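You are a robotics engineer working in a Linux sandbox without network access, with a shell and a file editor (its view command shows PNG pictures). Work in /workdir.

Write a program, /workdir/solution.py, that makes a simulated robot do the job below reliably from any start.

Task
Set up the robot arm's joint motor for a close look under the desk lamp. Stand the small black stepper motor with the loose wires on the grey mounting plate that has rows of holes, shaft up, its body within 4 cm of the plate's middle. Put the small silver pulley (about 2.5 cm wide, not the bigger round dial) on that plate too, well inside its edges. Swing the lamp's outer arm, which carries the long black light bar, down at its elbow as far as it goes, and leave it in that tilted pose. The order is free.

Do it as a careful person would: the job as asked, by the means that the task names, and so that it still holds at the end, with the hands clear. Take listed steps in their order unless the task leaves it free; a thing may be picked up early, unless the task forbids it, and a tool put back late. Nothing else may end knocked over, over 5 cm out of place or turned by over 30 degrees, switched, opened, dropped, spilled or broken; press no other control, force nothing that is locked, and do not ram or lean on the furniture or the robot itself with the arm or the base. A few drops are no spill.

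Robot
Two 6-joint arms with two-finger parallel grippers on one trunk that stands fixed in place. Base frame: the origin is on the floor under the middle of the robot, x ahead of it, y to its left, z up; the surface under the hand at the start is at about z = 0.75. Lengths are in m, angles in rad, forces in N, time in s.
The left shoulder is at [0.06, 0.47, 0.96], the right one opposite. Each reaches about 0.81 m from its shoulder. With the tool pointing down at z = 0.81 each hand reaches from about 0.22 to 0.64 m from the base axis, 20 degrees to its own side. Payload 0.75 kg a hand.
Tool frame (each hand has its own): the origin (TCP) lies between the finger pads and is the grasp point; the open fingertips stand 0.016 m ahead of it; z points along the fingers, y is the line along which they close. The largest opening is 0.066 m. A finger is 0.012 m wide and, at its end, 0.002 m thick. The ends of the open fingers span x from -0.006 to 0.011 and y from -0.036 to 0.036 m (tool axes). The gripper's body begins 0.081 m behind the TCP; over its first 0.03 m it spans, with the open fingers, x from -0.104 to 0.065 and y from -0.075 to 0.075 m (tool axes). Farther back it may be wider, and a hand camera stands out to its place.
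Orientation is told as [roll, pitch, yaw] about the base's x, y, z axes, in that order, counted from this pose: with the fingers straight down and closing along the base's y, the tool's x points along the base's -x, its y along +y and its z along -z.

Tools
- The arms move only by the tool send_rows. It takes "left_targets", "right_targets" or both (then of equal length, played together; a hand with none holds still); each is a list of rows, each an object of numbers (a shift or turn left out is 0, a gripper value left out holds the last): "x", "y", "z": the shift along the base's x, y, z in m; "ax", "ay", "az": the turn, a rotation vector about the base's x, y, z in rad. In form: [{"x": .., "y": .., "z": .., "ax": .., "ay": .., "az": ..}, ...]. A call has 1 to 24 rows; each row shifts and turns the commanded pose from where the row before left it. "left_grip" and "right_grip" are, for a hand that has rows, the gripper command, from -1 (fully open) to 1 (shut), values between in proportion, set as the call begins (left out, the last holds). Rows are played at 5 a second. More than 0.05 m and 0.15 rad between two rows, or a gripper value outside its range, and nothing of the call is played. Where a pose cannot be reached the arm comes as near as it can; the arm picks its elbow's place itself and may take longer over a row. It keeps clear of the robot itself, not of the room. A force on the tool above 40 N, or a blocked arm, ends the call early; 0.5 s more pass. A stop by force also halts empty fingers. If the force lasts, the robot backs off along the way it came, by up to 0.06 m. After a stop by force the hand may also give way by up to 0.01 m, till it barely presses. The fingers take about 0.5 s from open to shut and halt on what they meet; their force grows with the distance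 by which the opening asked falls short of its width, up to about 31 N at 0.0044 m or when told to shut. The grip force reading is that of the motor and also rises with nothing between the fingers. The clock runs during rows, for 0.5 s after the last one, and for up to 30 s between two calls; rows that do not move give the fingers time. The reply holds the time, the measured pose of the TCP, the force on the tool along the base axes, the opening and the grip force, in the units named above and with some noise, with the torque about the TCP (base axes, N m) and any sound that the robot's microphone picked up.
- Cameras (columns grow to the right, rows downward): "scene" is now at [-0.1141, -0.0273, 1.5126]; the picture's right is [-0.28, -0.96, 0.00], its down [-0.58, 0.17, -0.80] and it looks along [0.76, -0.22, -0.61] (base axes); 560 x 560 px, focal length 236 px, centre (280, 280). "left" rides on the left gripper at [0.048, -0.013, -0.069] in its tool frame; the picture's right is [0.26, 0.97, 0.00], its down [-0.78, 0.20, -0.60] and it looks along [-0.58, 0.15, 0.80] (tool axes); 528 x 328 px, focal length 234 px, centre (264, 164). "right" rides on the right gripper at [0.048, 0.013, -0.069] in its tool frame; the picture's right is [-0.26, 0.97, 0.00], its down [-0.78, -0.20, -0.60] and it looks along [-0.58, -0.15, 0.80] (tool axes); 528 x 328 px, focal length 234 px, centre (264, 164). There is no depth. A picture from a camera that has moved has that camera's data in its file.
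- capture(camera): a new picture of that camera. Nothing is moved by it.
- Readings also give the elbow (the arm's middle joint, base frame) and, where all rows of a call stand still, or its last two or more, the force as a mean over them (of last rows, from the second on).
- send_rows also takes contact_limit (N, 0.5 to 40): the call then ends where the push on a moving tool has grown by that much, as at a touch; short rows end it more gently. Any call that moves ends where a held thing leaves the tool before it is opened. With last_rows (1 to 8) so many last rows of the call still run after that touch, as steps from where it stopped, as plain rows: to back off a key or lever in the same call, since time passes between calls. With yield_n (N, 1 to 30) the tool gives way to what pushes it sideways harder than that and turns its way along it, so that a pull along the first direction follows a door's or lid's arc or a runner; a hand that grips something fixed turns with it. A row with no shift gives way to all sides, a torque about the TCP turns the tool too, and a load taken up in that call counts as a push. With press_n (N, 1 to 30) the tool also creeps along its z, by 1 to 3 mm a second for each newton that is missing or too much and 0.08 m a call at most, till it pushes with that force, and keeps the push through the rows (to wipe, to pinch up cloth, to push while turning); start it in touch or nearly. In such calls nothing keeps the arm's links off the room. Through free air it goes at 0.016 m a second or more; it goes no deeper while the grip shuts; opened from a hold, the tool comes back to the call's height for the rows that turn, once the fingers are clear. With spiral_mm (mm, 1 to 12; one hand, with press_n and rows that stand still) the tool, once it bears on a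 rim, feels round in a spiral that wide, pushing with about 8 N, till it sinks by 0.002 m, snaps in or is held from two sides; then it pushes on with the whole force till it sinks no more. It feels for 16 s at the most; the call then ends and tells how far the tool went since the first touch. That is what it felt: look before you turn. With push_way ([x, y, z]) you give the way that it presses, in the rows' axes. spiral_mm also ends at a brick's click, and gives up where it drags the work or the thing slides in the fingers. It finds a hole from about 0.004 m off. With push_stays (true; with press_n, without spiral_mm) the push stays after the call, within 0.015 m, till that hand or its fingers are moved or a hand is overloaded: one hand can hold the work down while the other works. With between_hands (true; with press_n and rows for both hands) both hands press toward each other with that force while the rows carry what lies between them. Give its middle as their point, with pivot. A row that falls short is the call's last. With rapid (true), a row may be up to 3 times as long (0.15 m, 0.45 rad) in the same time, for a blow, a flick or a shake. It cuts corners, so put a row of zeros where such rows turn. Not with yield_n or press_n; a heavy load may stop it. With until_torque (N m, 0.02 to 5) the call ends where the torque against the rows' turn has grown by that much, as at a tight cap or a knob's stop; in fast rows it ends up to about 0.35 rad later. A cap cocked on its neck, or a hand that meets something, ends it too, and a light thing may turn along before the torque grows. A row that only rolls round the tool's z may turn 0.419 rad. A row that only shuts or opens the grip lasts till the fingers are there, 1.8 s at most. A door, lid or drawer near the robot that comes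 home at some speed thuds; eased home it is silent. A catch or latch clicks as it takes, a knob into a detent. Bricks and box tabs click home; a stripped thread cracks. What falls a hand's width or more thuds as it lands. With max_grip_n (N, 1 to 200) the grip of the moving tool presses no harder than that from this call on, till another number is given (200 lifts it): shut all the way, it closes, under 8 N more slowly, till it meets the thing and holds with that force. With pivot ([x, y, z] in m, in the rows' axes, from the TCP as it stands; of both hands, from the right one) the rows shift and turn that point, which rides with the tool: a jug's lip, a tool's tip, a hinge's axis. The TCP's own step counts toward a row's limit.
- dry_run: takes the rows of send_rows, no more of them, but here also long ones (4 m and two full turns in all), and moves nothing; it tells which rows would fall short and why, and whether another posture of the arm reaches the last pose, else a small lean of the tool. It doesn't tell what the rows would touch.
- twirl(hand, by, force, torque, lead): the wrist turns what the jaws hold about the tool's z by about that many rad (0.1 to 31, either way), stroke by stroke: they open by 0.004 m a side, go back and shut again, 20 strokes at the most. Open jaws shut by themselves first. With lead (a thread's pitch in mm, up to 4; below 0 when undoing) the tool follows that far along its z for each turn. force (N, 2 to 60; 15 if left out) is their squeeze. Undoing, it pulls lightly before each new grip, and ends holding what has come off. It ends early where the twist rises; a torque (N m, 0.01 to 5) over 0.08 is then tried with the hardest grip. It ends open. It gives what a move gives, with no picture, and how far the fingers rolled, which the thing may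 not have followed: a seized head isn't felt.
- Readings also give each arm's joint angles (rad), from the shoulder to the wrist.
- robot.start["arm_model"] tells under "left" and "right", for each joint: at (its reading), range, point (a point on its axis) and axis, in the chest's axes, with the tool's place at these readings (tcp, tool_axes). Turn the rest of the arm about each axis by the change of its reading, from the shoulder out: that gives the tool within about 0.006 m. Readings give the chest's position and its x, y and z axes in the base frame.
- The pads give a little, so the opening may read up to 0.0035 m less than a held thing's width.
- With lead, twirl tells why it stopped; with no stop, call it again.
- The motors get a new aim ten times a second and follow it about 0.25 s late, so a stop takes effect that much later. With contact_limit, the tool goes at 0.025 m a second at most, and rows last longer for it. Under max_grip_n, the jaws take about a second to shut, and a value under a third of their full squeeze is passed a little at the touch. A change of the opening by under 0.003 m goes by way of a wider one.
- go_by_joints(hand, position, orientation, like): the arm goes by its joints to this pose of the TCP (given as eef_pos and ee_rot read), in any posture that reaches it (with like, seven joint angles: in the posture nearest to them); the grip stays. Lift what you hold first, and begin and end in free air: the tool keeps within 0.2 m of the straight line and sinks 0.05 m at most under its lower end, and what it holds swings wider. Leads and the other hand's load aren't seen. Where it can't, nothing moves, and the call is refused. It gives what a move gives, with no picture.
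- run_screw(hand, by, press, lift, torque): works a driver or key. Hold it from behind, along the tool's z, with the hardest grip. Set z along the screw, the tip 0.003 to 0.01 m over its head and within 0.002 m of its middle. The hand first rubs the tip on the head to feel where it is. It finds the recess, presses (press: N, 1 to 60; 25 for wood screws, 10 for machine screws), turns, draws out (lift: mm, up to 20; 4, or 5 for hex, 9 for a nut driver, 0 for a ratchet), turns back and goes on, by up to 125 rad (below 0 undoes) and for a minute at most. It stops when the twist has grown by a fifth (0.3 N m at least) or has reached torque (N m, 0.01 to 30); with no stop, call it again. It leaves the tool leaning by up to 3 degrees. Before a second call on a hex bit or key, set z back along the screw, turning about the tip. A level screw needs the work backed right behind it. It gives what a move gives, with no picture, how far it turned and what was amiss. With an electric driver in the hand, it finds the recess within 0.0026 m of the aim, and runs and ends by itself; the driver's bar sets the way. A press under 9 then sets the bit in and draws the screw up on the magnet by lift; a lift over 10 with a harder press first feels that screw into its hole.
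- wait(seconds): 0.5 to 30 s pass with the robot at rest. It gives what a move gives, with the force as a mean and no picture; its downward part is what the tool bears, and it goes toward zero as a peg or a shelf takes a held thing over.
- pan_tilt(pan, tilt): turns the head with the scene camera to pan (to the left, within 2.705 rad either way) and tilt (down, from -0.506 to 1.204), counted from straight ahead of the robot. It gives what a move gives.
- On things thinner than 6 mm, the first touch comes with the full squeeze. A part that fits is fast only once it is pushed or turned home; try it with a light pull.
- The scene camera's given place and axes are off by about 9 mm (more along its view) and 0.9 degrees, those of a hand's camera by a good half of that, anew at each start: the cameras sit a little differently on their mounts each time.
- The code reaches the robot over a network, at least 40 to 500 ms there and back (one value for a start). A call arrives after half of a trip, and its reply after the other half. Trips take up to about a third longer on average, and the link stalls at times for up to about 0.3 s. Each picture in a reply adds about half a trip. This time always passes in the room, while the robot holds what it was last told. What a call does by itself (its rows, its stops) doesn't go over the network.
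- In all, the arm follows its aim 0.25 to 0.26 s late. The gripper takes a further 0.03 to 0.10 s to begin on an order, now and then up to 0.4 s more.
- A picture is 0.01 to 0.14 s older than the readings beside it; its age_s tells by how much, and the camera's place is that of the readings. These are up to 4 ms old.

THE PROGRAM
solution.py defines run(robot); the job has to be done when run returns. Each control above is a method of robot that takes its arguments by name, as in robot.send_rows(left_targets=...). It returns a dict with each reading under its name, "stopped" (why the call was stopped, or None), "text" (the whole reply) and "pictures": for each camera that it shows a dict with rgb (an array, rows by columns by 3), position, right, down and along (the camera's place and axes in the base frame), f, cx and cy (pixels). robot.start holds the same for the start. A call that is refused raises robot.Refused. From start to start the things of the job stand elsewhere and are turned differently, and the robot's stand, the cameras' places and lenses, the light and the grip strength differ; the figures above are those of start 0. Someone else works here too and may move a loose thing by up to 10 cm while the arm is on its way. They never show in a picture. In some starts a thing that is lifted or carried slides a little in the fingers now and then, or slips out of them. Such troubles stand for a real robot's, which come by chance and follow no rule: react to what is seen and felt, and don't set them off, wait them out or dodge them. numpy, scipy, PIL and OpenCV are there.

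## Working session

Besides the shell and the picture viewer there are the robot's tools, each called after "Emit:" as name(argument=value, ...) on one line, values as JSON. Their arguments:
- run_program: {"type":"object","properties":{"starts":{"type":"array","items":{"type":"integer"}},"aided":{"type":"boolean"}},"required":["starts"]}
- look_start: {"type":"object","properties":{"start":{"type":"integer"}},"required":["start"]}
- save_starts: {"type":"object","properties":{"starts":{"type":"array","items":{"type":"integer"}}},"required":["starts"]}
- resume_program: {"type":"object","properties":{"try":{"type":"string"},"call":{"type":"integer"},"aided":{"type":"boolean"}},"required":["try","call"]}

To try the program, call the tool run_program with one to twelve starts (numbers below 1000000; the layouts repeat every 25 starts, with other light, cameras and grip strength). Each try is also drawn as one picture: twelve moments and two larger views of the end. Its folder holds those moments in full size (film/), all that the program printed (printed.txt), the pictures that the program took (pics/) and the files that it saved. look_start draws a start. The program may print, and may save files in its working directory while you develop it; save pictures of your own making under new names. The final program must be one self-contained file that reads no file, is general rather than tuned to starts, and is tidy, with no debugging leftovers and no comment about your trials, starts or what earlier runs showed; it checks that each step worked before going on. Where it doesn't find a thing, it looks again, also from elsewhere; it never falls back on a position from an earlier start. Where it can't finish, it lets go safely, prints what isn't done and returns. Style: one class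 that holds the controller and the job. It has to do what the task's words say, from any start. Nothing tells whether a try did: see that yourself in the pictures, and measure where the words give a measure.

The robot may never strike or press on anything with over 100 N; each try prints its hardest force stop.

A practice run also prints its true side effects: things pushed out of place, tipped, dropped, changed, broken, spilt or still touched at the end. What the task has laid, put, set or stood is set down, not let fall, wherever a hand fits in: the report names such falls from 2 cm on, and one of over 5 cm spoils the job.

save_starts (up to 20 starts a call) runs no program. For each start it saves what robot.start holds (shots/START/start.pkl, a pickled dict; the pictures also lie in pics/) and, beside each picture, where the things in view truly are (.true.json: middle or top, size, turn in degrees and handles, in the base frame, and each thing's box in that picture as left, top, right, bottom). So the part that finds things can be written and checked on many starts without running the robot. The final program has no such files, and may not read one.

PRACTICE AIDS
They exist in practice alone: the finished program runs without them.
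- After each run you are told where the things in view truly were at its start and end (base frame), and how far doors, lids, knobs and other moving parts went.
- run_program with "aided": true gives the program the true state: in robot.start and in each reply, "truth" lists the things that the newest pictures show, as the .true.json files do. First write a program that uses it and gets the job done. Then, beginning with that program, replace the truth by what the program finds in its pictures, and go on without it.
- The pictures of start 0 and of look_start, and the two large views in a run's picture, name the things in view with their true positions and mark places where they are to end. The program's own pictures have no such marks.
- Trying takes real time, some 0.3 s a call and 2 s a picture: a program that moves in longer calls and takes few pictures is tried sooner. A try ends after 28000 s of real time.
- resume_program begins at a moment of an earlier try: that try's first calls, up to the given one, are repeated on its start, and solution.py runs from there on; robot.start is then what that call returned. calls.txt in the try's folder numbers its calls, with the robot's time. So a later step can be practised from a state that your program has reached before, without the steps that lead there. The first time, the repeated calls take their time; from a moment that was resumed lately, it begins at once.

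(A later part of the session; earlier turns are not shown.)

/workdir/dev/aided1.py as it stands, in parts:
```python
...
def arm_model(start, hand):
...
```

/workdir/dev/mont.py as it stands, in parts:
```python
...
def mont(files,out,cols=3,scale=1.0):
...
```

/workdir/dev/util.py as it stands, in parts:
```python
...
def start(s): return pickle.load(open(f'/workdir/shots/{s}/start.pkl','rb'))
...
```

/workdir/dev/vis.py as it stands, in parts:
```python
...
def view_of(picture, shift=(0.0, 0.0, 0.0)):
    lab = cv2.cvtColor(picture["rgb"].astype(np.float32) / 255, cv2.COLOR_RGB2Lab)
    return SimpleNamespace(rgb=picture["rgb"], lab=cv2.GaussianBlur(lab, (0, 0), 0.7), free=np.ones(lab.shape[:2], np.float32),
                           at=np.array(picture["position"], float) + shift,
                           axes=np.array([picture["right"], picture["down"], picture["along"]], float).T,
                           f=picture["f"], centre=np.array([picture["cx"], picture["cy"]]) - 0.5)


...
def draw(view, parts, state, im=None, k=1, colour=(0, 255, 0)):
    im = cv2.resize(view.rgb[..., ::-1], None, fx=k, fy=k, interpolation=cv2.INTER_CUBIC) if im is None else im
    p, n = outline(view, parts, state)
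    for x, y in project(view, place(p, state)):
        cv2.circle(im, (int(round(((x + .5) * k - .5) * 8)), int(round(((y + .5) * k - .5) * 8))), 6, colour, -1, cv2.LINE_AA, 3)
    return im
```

```bash
cd /workdir; cat dev/vis.py; cat dev/util.py; cat dev/mont.py; cat dev/fing.py; cat shots/0/pics/*scene*.true.json | head -c 5000
```

```text
from types import SimpleNamespace
import cv2
import numpy as np
from aided1 import turn, yaw, wrap, UP, DESK_Z, PLATE_H


def view_of(picture, shift=(0.0, 0.0, 0.0)):
    lab = cv2.cvtColor(picture["rgb"].astype(np.float32) / 255, cv2.COLOR_RGB2Lab)
    return SimpleNamespace(rgb=picture["rgb"], lab=cv2.GaussianBlur(lab, (0, 0), 0.7), free=np.ones(lab.shape[:2], np.float32),
                           at=np.array(picture["position"], float) + shift,
                           axes=np.array([picture["right"], picture["down"], picture["along"]], float).T,
                           f=picture["f"], centre=np.array([picture["cx"], picture["cy"]]) - 0.5)


def project(view, points):
    local = (points - view.at) @ view.axes
    return view.f * local[..., :2] / np.maximum(local[..., 2:], 1e-3) + view.centre


def ray(view, pixel):
    d = view.axes @ np.r_[(np.asarray(pixel) - view.centre) / view.f, 1.0]
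    return d / np.linalg.norm(d)


def on_level(view, pixel, z):
    d = ray(view, pixel)
    return view.at + d * (z - view.at[2]) / d[2]


def sample(image, pixels):
    pixels = np.atleast_3d(pixels[..., 0]).astype(np.float32)[..., 0], np.atleast_3d(pixels[..., 1]).astype(np.float32)[..., 0]
    return cv2.remap(image, *pixels, cv2.INTER_LINEAR)


def prism(outline, low, high):
    return np.array([(x, y, z) for z in (low, high) for x, y in outline])


def box(x, y, z):
    return prism([(a, b) for a in x for b in y], *z)


def circle(radius, count=24, at=(0.0, 0.0)):
    a = np.arange(count) * 2 * np.pi / count
    return np.c_[np.cos(a), np.sin(a)] * radius + at


def octagon(half_x, half_y, cut):
    return [(sx * (half_x - cx), sy * (half_y - cy)) for sx in (1, -1) for sy in (1, -1) for cx, cy in ((cut, 0), (0, cut))]


def place(points, state):
    return points @ (turn([state[4], state[5], 0.0]) @ yaw(state[3])).T + state[:3]


def outline(view, parts, state, spacing=3.0):
    """Visible outline points (model frame) and their outward normals (picture); earlier parts hide later ones."""
    points, normals, hulls = [], [], []
    for part in parts:
        pixels = project(view, place(part, state))
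        order = cv2.convexHull(pixels.astype(np.float32), returnPoints=False).ravel()
        a, edge = pixels[order], np.roll(pixels[order], -1, 0) - pixels[order]
        length = np.linalg.norm(edge, axis=1) + 1e-9
        out = np.c_[edge[:, 1], -edge[:, 0]] / length[:, None]
        ends = np.cumsum(length)
        along = np.linspace(0, ends[-1], int(np.clip(ends[-1] / spacing, 8, 400)), endpoint=False) + 0.5
        k = np.minimum(np.searchsorted(ends, along), len(order) - 1)
        s = (1 - (ends[k] - along) / length[k])[:, None]
        p = part[order[k]] * (1 - s) + part[np.roll(order, -1)[k]] * s
        px = project(view, place(p, state))
        keep = sample(view.free, px[None])[0] > 0.99
        for corner, side in hulls:
            keep &= ((px[:, None] - corner) * side).sum(2).max(1) > 1.0
        hulls.append((a, out))
        points.append(p[keep])
        normals.append(out[k][keep])
    return np.vstack(points), np.vstack(normals)


def edges_across(view, pixels, normals, reach, contrast):
    t = np.arange(-reach - 1.5, reach + 1.6, 0.5)
    profile = sample(view.lab, pixels[:, None] + t[:, None] * normals[:, None])
    step = np.linalg.norm(profile[:, 4:] - profile[:, :-4], axis=2)
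    a, b, c = step[:, :-2], step[:, 1:-1], step[:, 2:]
    peak = (b > a) & (b >= c)
    offset = t[3:-3] + np.clip(0.25 * (a - c) / np.minimum(a - 2 * b + c, -1e-6), -0.25, 0.25)
    return offset, peak * b ** 2 / (b ** 2 + contrast ** 2)


def fit(views, parts, state, prior, spread, widths=(4, 3, 2, 1.5, 1, 1, 0.8, 0.8), contrast=9.0):
    state = np.array(state, float)
    for width in widths:
        rows, misses, support = [np.diag(1 / spread)], [(prior - state) / spread], []
        for view in views:
            points, normals = outline(view, parts, state)
            if len(points) < 8:
                return state, 0.0
            pixels = project(view, place(points, state))
            offset, strength = edges_across(view, pixels, normals, np.ceil(2.5 * width), contrast)
            belief = strength * np.exp(-0.5 * (offset / width) ** 2)
            total = belief.sum(1) + 1e-9
            weight = np.sqrt(total / (total + 0.15)) / (2 * width)
            slopes = np.array([((project(view, place(points, state + d)) - pixels) * normals).sum(1) / 1e-5
                               for d in 1e-5 * np.eye(6)]).T
            rows.append(slopes * weight[:, None])
            misses.append((belief * offset).sum(1) / total * weight)
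            support.append(belief.max(1))
        state += np.linalg.lstsq(np.vstack(rows), np.concatenate(misses), rcond=None)[0]
    return state, np.concatenate(support).mean()


def draw(view, parts, state, im=None, k=1, colour=(0, 255, 0)):
    im = cv2.resize(view.rgb[..., ::-1], None, fx=k, fy=k, interpolation=cv2.INTER_CUBIC) if im is None else im
    p, n = outline(view, parts, state)
    for x, y in project(view, place(p, state)):
        cv2.circle(im, (int(round(((x + .5) * k - .5) * 8)), int(round(((y + .5) * k - .5) * 8))), 6, colour, -1, cv2.LINE_AA, 3)
    return im
import cv2,numpy as np,pickle,json,sys
from mont import mont
np.set_printoptions(suppress=True,linewidth=200)
def start(s): return pickle.load(open(f'/workdir/shots/{s}/start.pkl','rb'))
def true(s): return {t['name']:t for t in json.load(open(f'/workdir/shots/{s}/pics/000_scene.true.json'))['things']}
def crop(im,x,y,w=150,h=130,k=5,g=0.7,tick=20):
    if isinstance(im,str): im=cv2.imread(im)
    im=im[y:y+h,x:x+w]
    im=(255*(im/255.)**g).astype(np.uint8)
    im=cv2.resize(im,None,fx=k,fy=k,interpolation=cv2.INTER_CUBIC)
    if tick:
        for a in range((x//tick+1)*tick,x+w,tick): cv2.putText(im,str(a),(int((a-x+.5)*k)-2,12),0,.4,(0,0,255),1); cv2.line(im,(int((a-x+.5)*k),14),(int((a-x+.5)*k),24),(0,0,255))
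        for a in range((y//tick+1)*tick,y+h,tick): cv2.putText(im,str(a),(12,int((a-y+.5)*k)+4),0,.4,(0,0,255),1); cv2.line(im,(0,int((a-y+.5)*k)),(10,int((a-y+.5)*k)),(0,0,255))
    return im
import sys,cv2,numpy as np
def mont(files,out,cols=3,scale=1.0):
    ims=[cv2.imread(f) if isinstance(f,str) else f for f in files]
    h=max(i.shape[0] for i in ims);w=max(i.shape[1] for i in ims)
    ims=[cv2.copyMakeBorder(i,0,h-i.shape[0],0,w-i.shape[1],0) for i in ims]
    for i,f in zip(ims,files):
        if isinstance(f,str): cv2.putText(i,f.split('/')[-1][:-4],(3,12),0,0.4,(0,255,0),1)
    while len(ims)%cols: ims.append(ims[0]*0)
    im=np.vstack([np.hstack(ims[i:i+cols]) for i in range(0,len(ims),cols)])
    if scale!=1: im=cv2.resize(im,None,fx=scale,fy=scale,interpolation=cv2.INTER_CUBIC if scale>1 else cv2.INTER_AREA)
    cv2.imwrite(out,im)
if __name__=='__main__': mont(sys.argv[4:],sys.argv[1],int(sys.argv[2]),float(sys.argv[3]))
from util import *
from vis import *
import aided1 as A
# back-project hand-picked finger corners (start 0) on the inner faces
for h,pts in (('left',{-1:[(180,99),(178.5,120),(141,189),(120,104),(120,127)],1:[(330,136.5),(322,154),(328,189),(384,167),(380,183)]}),('right',{-1:[(180.5,147),(190,164),(185,199),(135,173)],1:[(324.5,113),(326.5,133),(357,199),(393,125),(393,162)]})):
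    st=start(0); v=view_of(st['pictures'][h]); arm=A.arm_model(st,h); R=arm.tool; p=np.array(st[h+'_eef_pos'])
    o=(v.at-p)@R; print(h,o.round(4))
    for sg,l in pts.items():
        for px in l:
            d=ray(v,px)@R; print(sg,px,(1000*(o+d*(sg*.033-o[1])/d[1])).round(1), 'dir',(d/d[2]).round(3))
{"time_s": 0.0, "things": [{"name": "stepper motor", "centre": [0.389, 0.034, 0.766], "size": [0.153, 0.061, 0.032], "yaw": 1.0, "tilt": 0, "foot_top_z": [0.75, 0.781], "box": [213, 351, 235, 388]}, {"name": "mounting plate", "top": [0.626, -0.097, 0.766], "size": [0.264, 0.175], "yaw": -90.0}, {"name": "large pulley", "centre": [0.39, -0.067, 0.757], "size": [0.025, 0.025, 0.015], "yaw": 114.0, "tilt": 0, "foot_top_z": [0.75, 0.765], "box": [248, 356, 255, 365]}, {"name": "lamp head", "centre": [0.559, -0.298, 1.253], "handles": [[0.538, -0.229, 1.251]], "moves": "turns", "axis": [0.0, -1.0, 0.0], "pivot": [0.756, -0.349, 1.258], "now": -25.0, "shut_open": [-25.0, 25.0], "box": [233, 181, 361, 217]}, {"name": "bolt", "centre": [0.3, -0.62, 0.759], "size": [0.058, 0.02, 0.017], "yaw": -10.0, "tilt": 0, "foot_top_z": [0.75, 0.767], "box": [393, 337, 404, 351]}, {"name": "nut", "centre": [0.375, -0.615, 0.754], "size": [0.019, 0.016, 0.008], "yaw": -90.0, "tilt": 0, "foot_top_z": [0.75, 0.758]}, {"name": "bolt", "centre": [0.29, -0.655, 0.759], "size": [0.058, 0.02, 0.017], "yaw": 7.0, "tilt": 0, "foot_top_z": [0.75, 0.767], "box": [400, 337, 415, 350]}, {"name": "steel parts dish", "centre": [0.36, 0.66, 0.771], "size": [0.15, 0.146, 0.042], "yaw": -90.0, "tilt": 0, "foot_top_z": [0.75, 0.792], "box": [0, 403, 31, 455]}, {"name": "nut", "centre": [0.385, -0.645, 0.754], "size": [0.019, 0.016, 0.008], "yaw": -70.0, "tilt": 0, "foot_top_z": [0.75, 0.758]}]}
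```

View /workdir/start0/pics/000_scene.png

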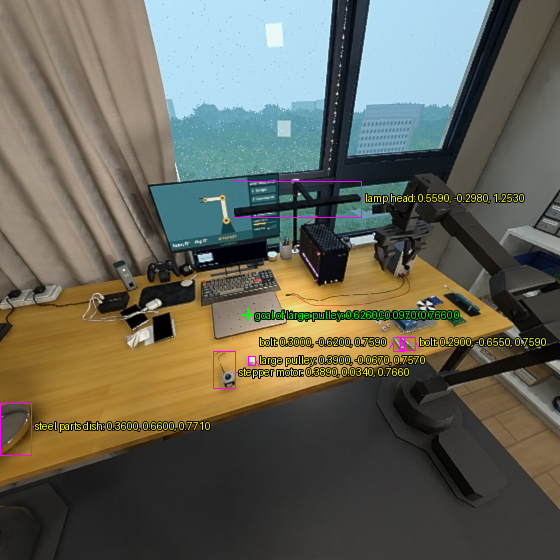

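```bash
cd /workdir/dev; cat > show.py <<'E'
from util import *
import sys
ims=[]
for s in (1,2,3,6,15,17):
    L=pickle.load(open(f'/workdir/runs/008_start{s}/log.pkl','rb'))
    for tag in sys.argv[1:]:
        e=[e for e in L if e['tag']==tag]
        if not e: ims.append(np.zeros((328,528,3),np.uint8)); continue
        im=e[0]['pic']['rgb'][...,::-1].copy(); cv2.putText(im,f"{s} {tag} {e[0]['camera']}",(3,12),0,.45,(0,255,0),1); ims.append(im)
mont(ims,'/workdir/v/a.png',3)
E
python show.py "motor view" "motor 0.035" "motor 0.0"
```

```text
(no output)
```

View /workdir/v/a.png

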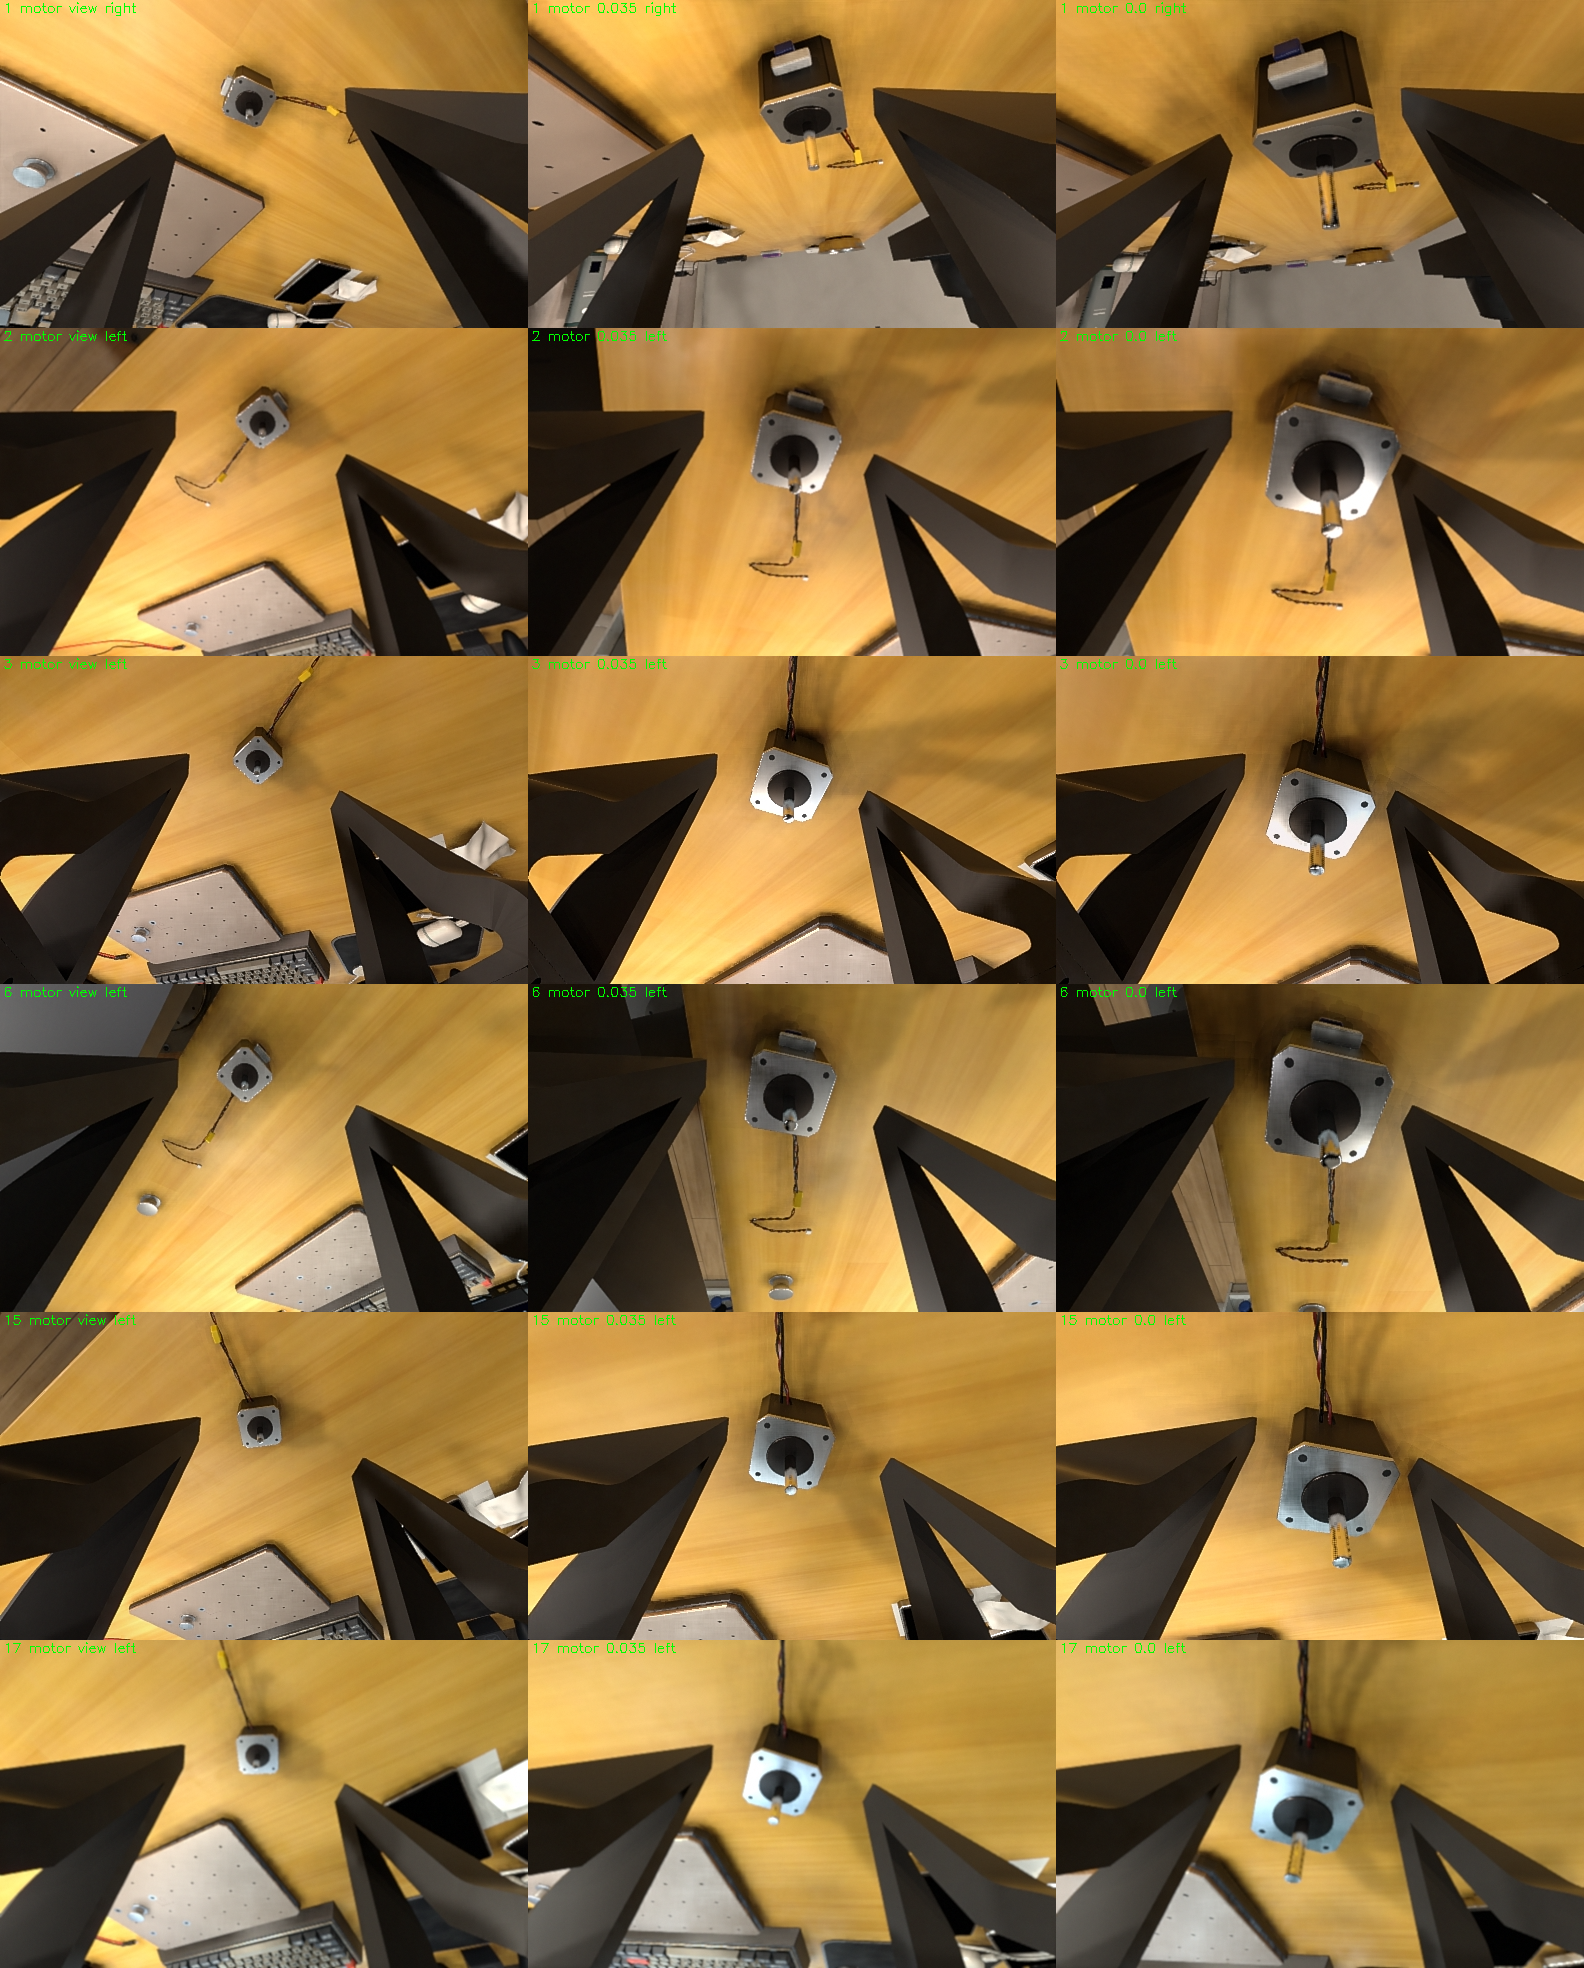

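```bash
cd /workdir/dev; python show.py "pulley view" "pulley 0.0" "pulley placed"
```

```text
(no output)
```

View /workdir/v/a.png

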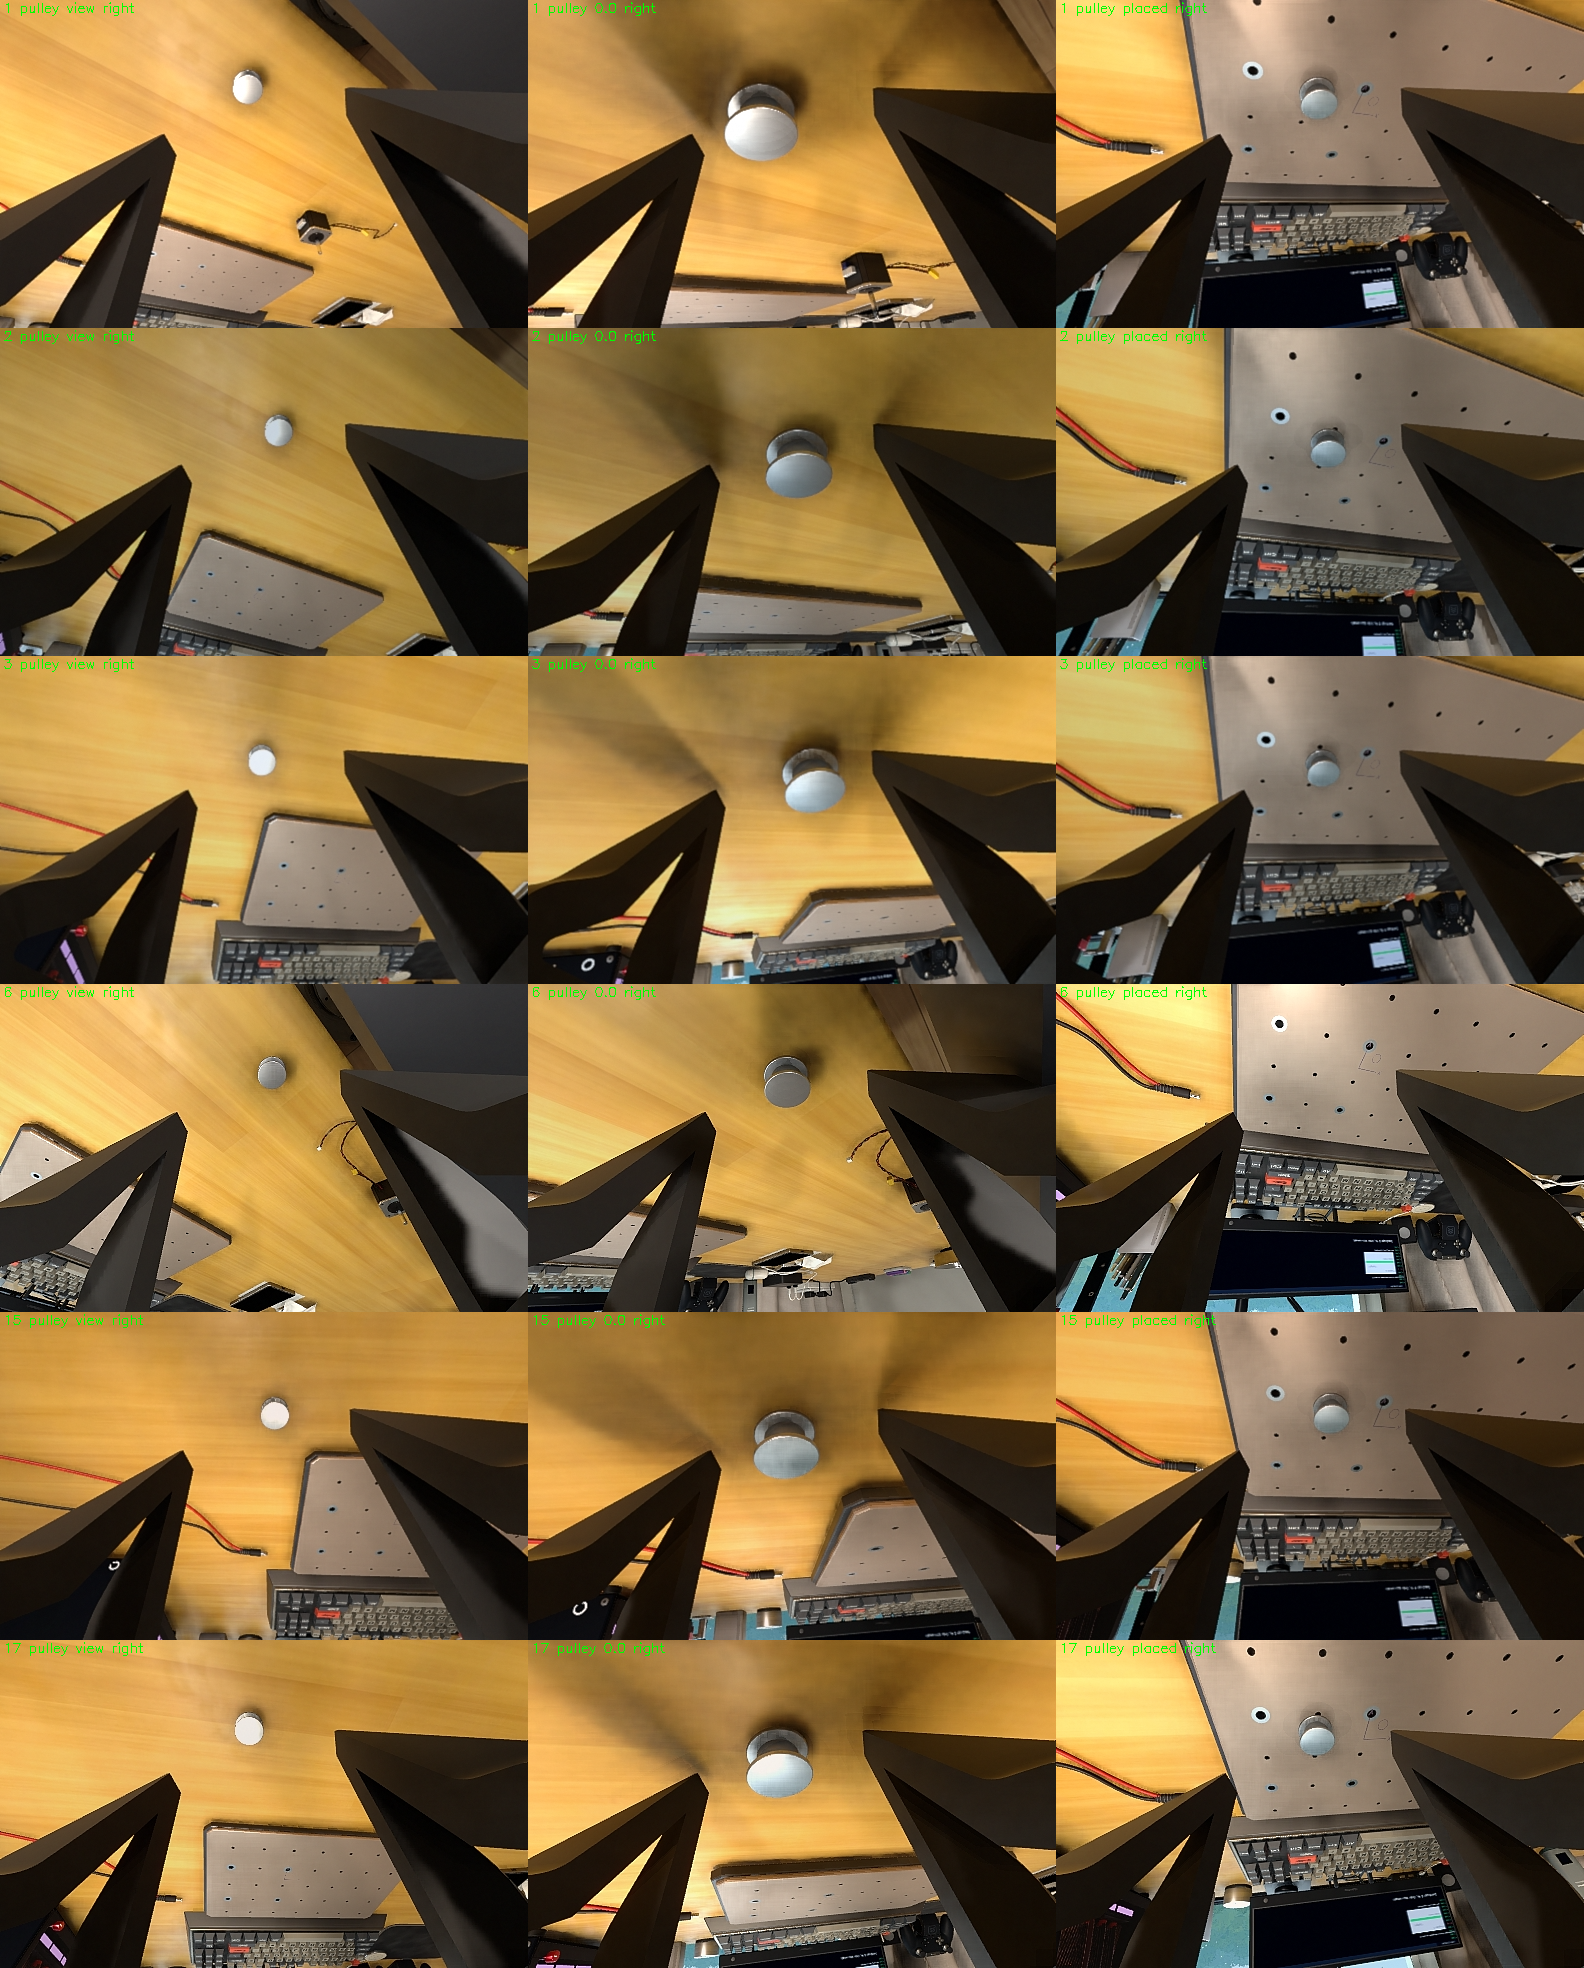

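```bash
cd /workdir/dev; python mont.py ../v/a.png 4 0.7 ../shots/{0,1,2,3,4,5}/pics/000_{left,right}.png
```

```text
(no output)
```

View /workdir/v/a.png

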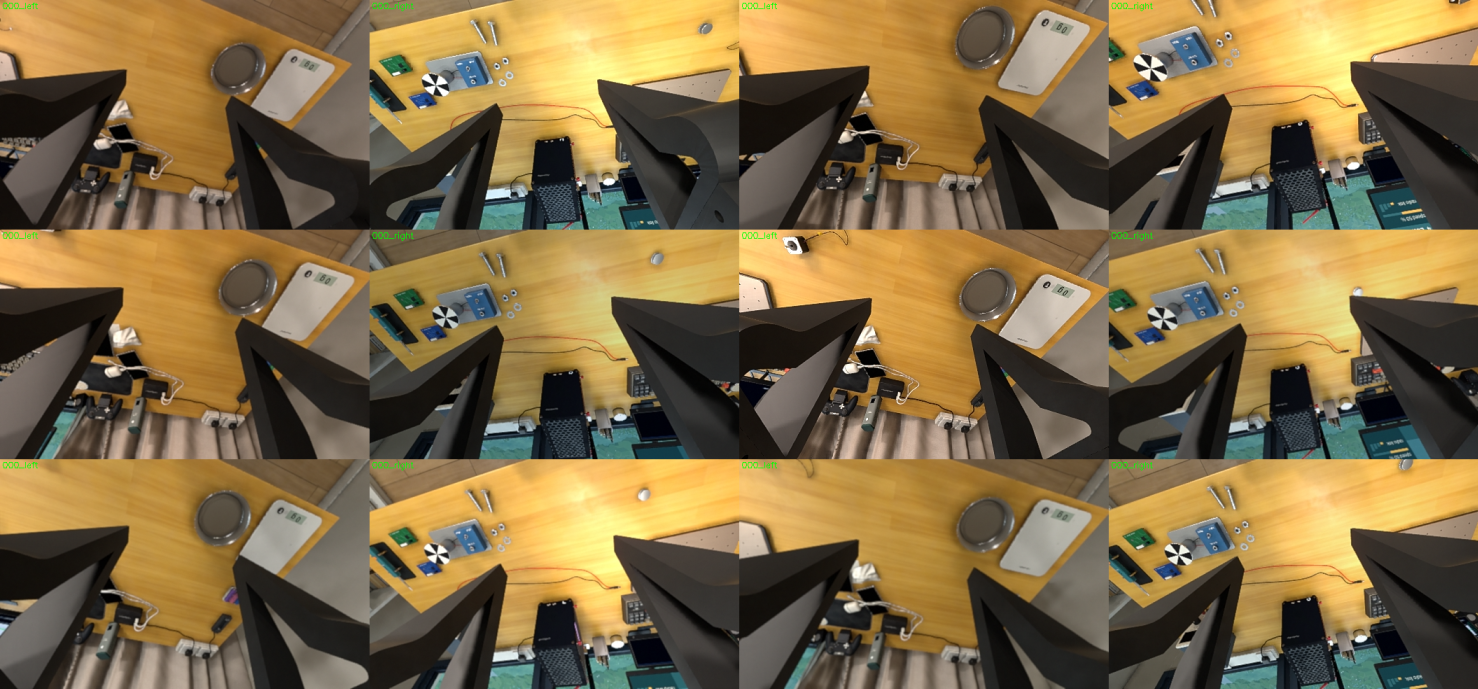

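```bash
cd /workdir/dev; cat > fing2.py <<'E'
from util import *
from vis import *
import aided1 as A
from scipy.optimize import least_squares
def tool_view(st,h):
    v=view_of(st['pictures'][h]); arm=A.arm_model(st,h); R=arm.tool; p=np.array(st[h+'_eef_pos'])
    v.at=(v.at-p)@R; v.axes=R.T@v.axes; return v
def fingers(g,gap=0.033):
    a1,a2,t,w,xo,yo=g; out=[]
    for s in (1,-1):
        out.append(np.array([(a1,s*gap,.016),(a1,s*(gap+t),.016),(a2,s*gap,.016),(a2,s*(gap+t),.016),(w,s*gap,-.025),(xo,s*(gap+yo),-.025),(xo,s*gap,-.025)]))
    return out
g=np.array([-.006,.005,.002,-.014,.010,.018])
if __name__=='__main__':
    ims=[]
    for s in range(4):
        for h in ('left','right'):
            v=tool_view(start(s),h); print(v.at.round(4),v.f)
            ims.append(draw(v,fingers(g),np.zeros(6)))
    mont(ims,'../v/a.png',2,1.4)
E
python fing2.py
```

```text
[ 0.048  -0.0133 -0.0697] 234.5
[ 0.0475  0.0129 -0.0703] 234.5
[ 0.048  -0.0132 -0.0694] 234.5
[ 0.0476  0.0134 -0.0703] 234.5
[ 0.0486 -0.0128 -0.0697] 234.5
[ 0.0472  0.0123 -0.0704] 234.5
[ 0.0484 -0.0122 -0.0695] 234.5
[ 0.0475  0.012  -0.0707] 234.5
```

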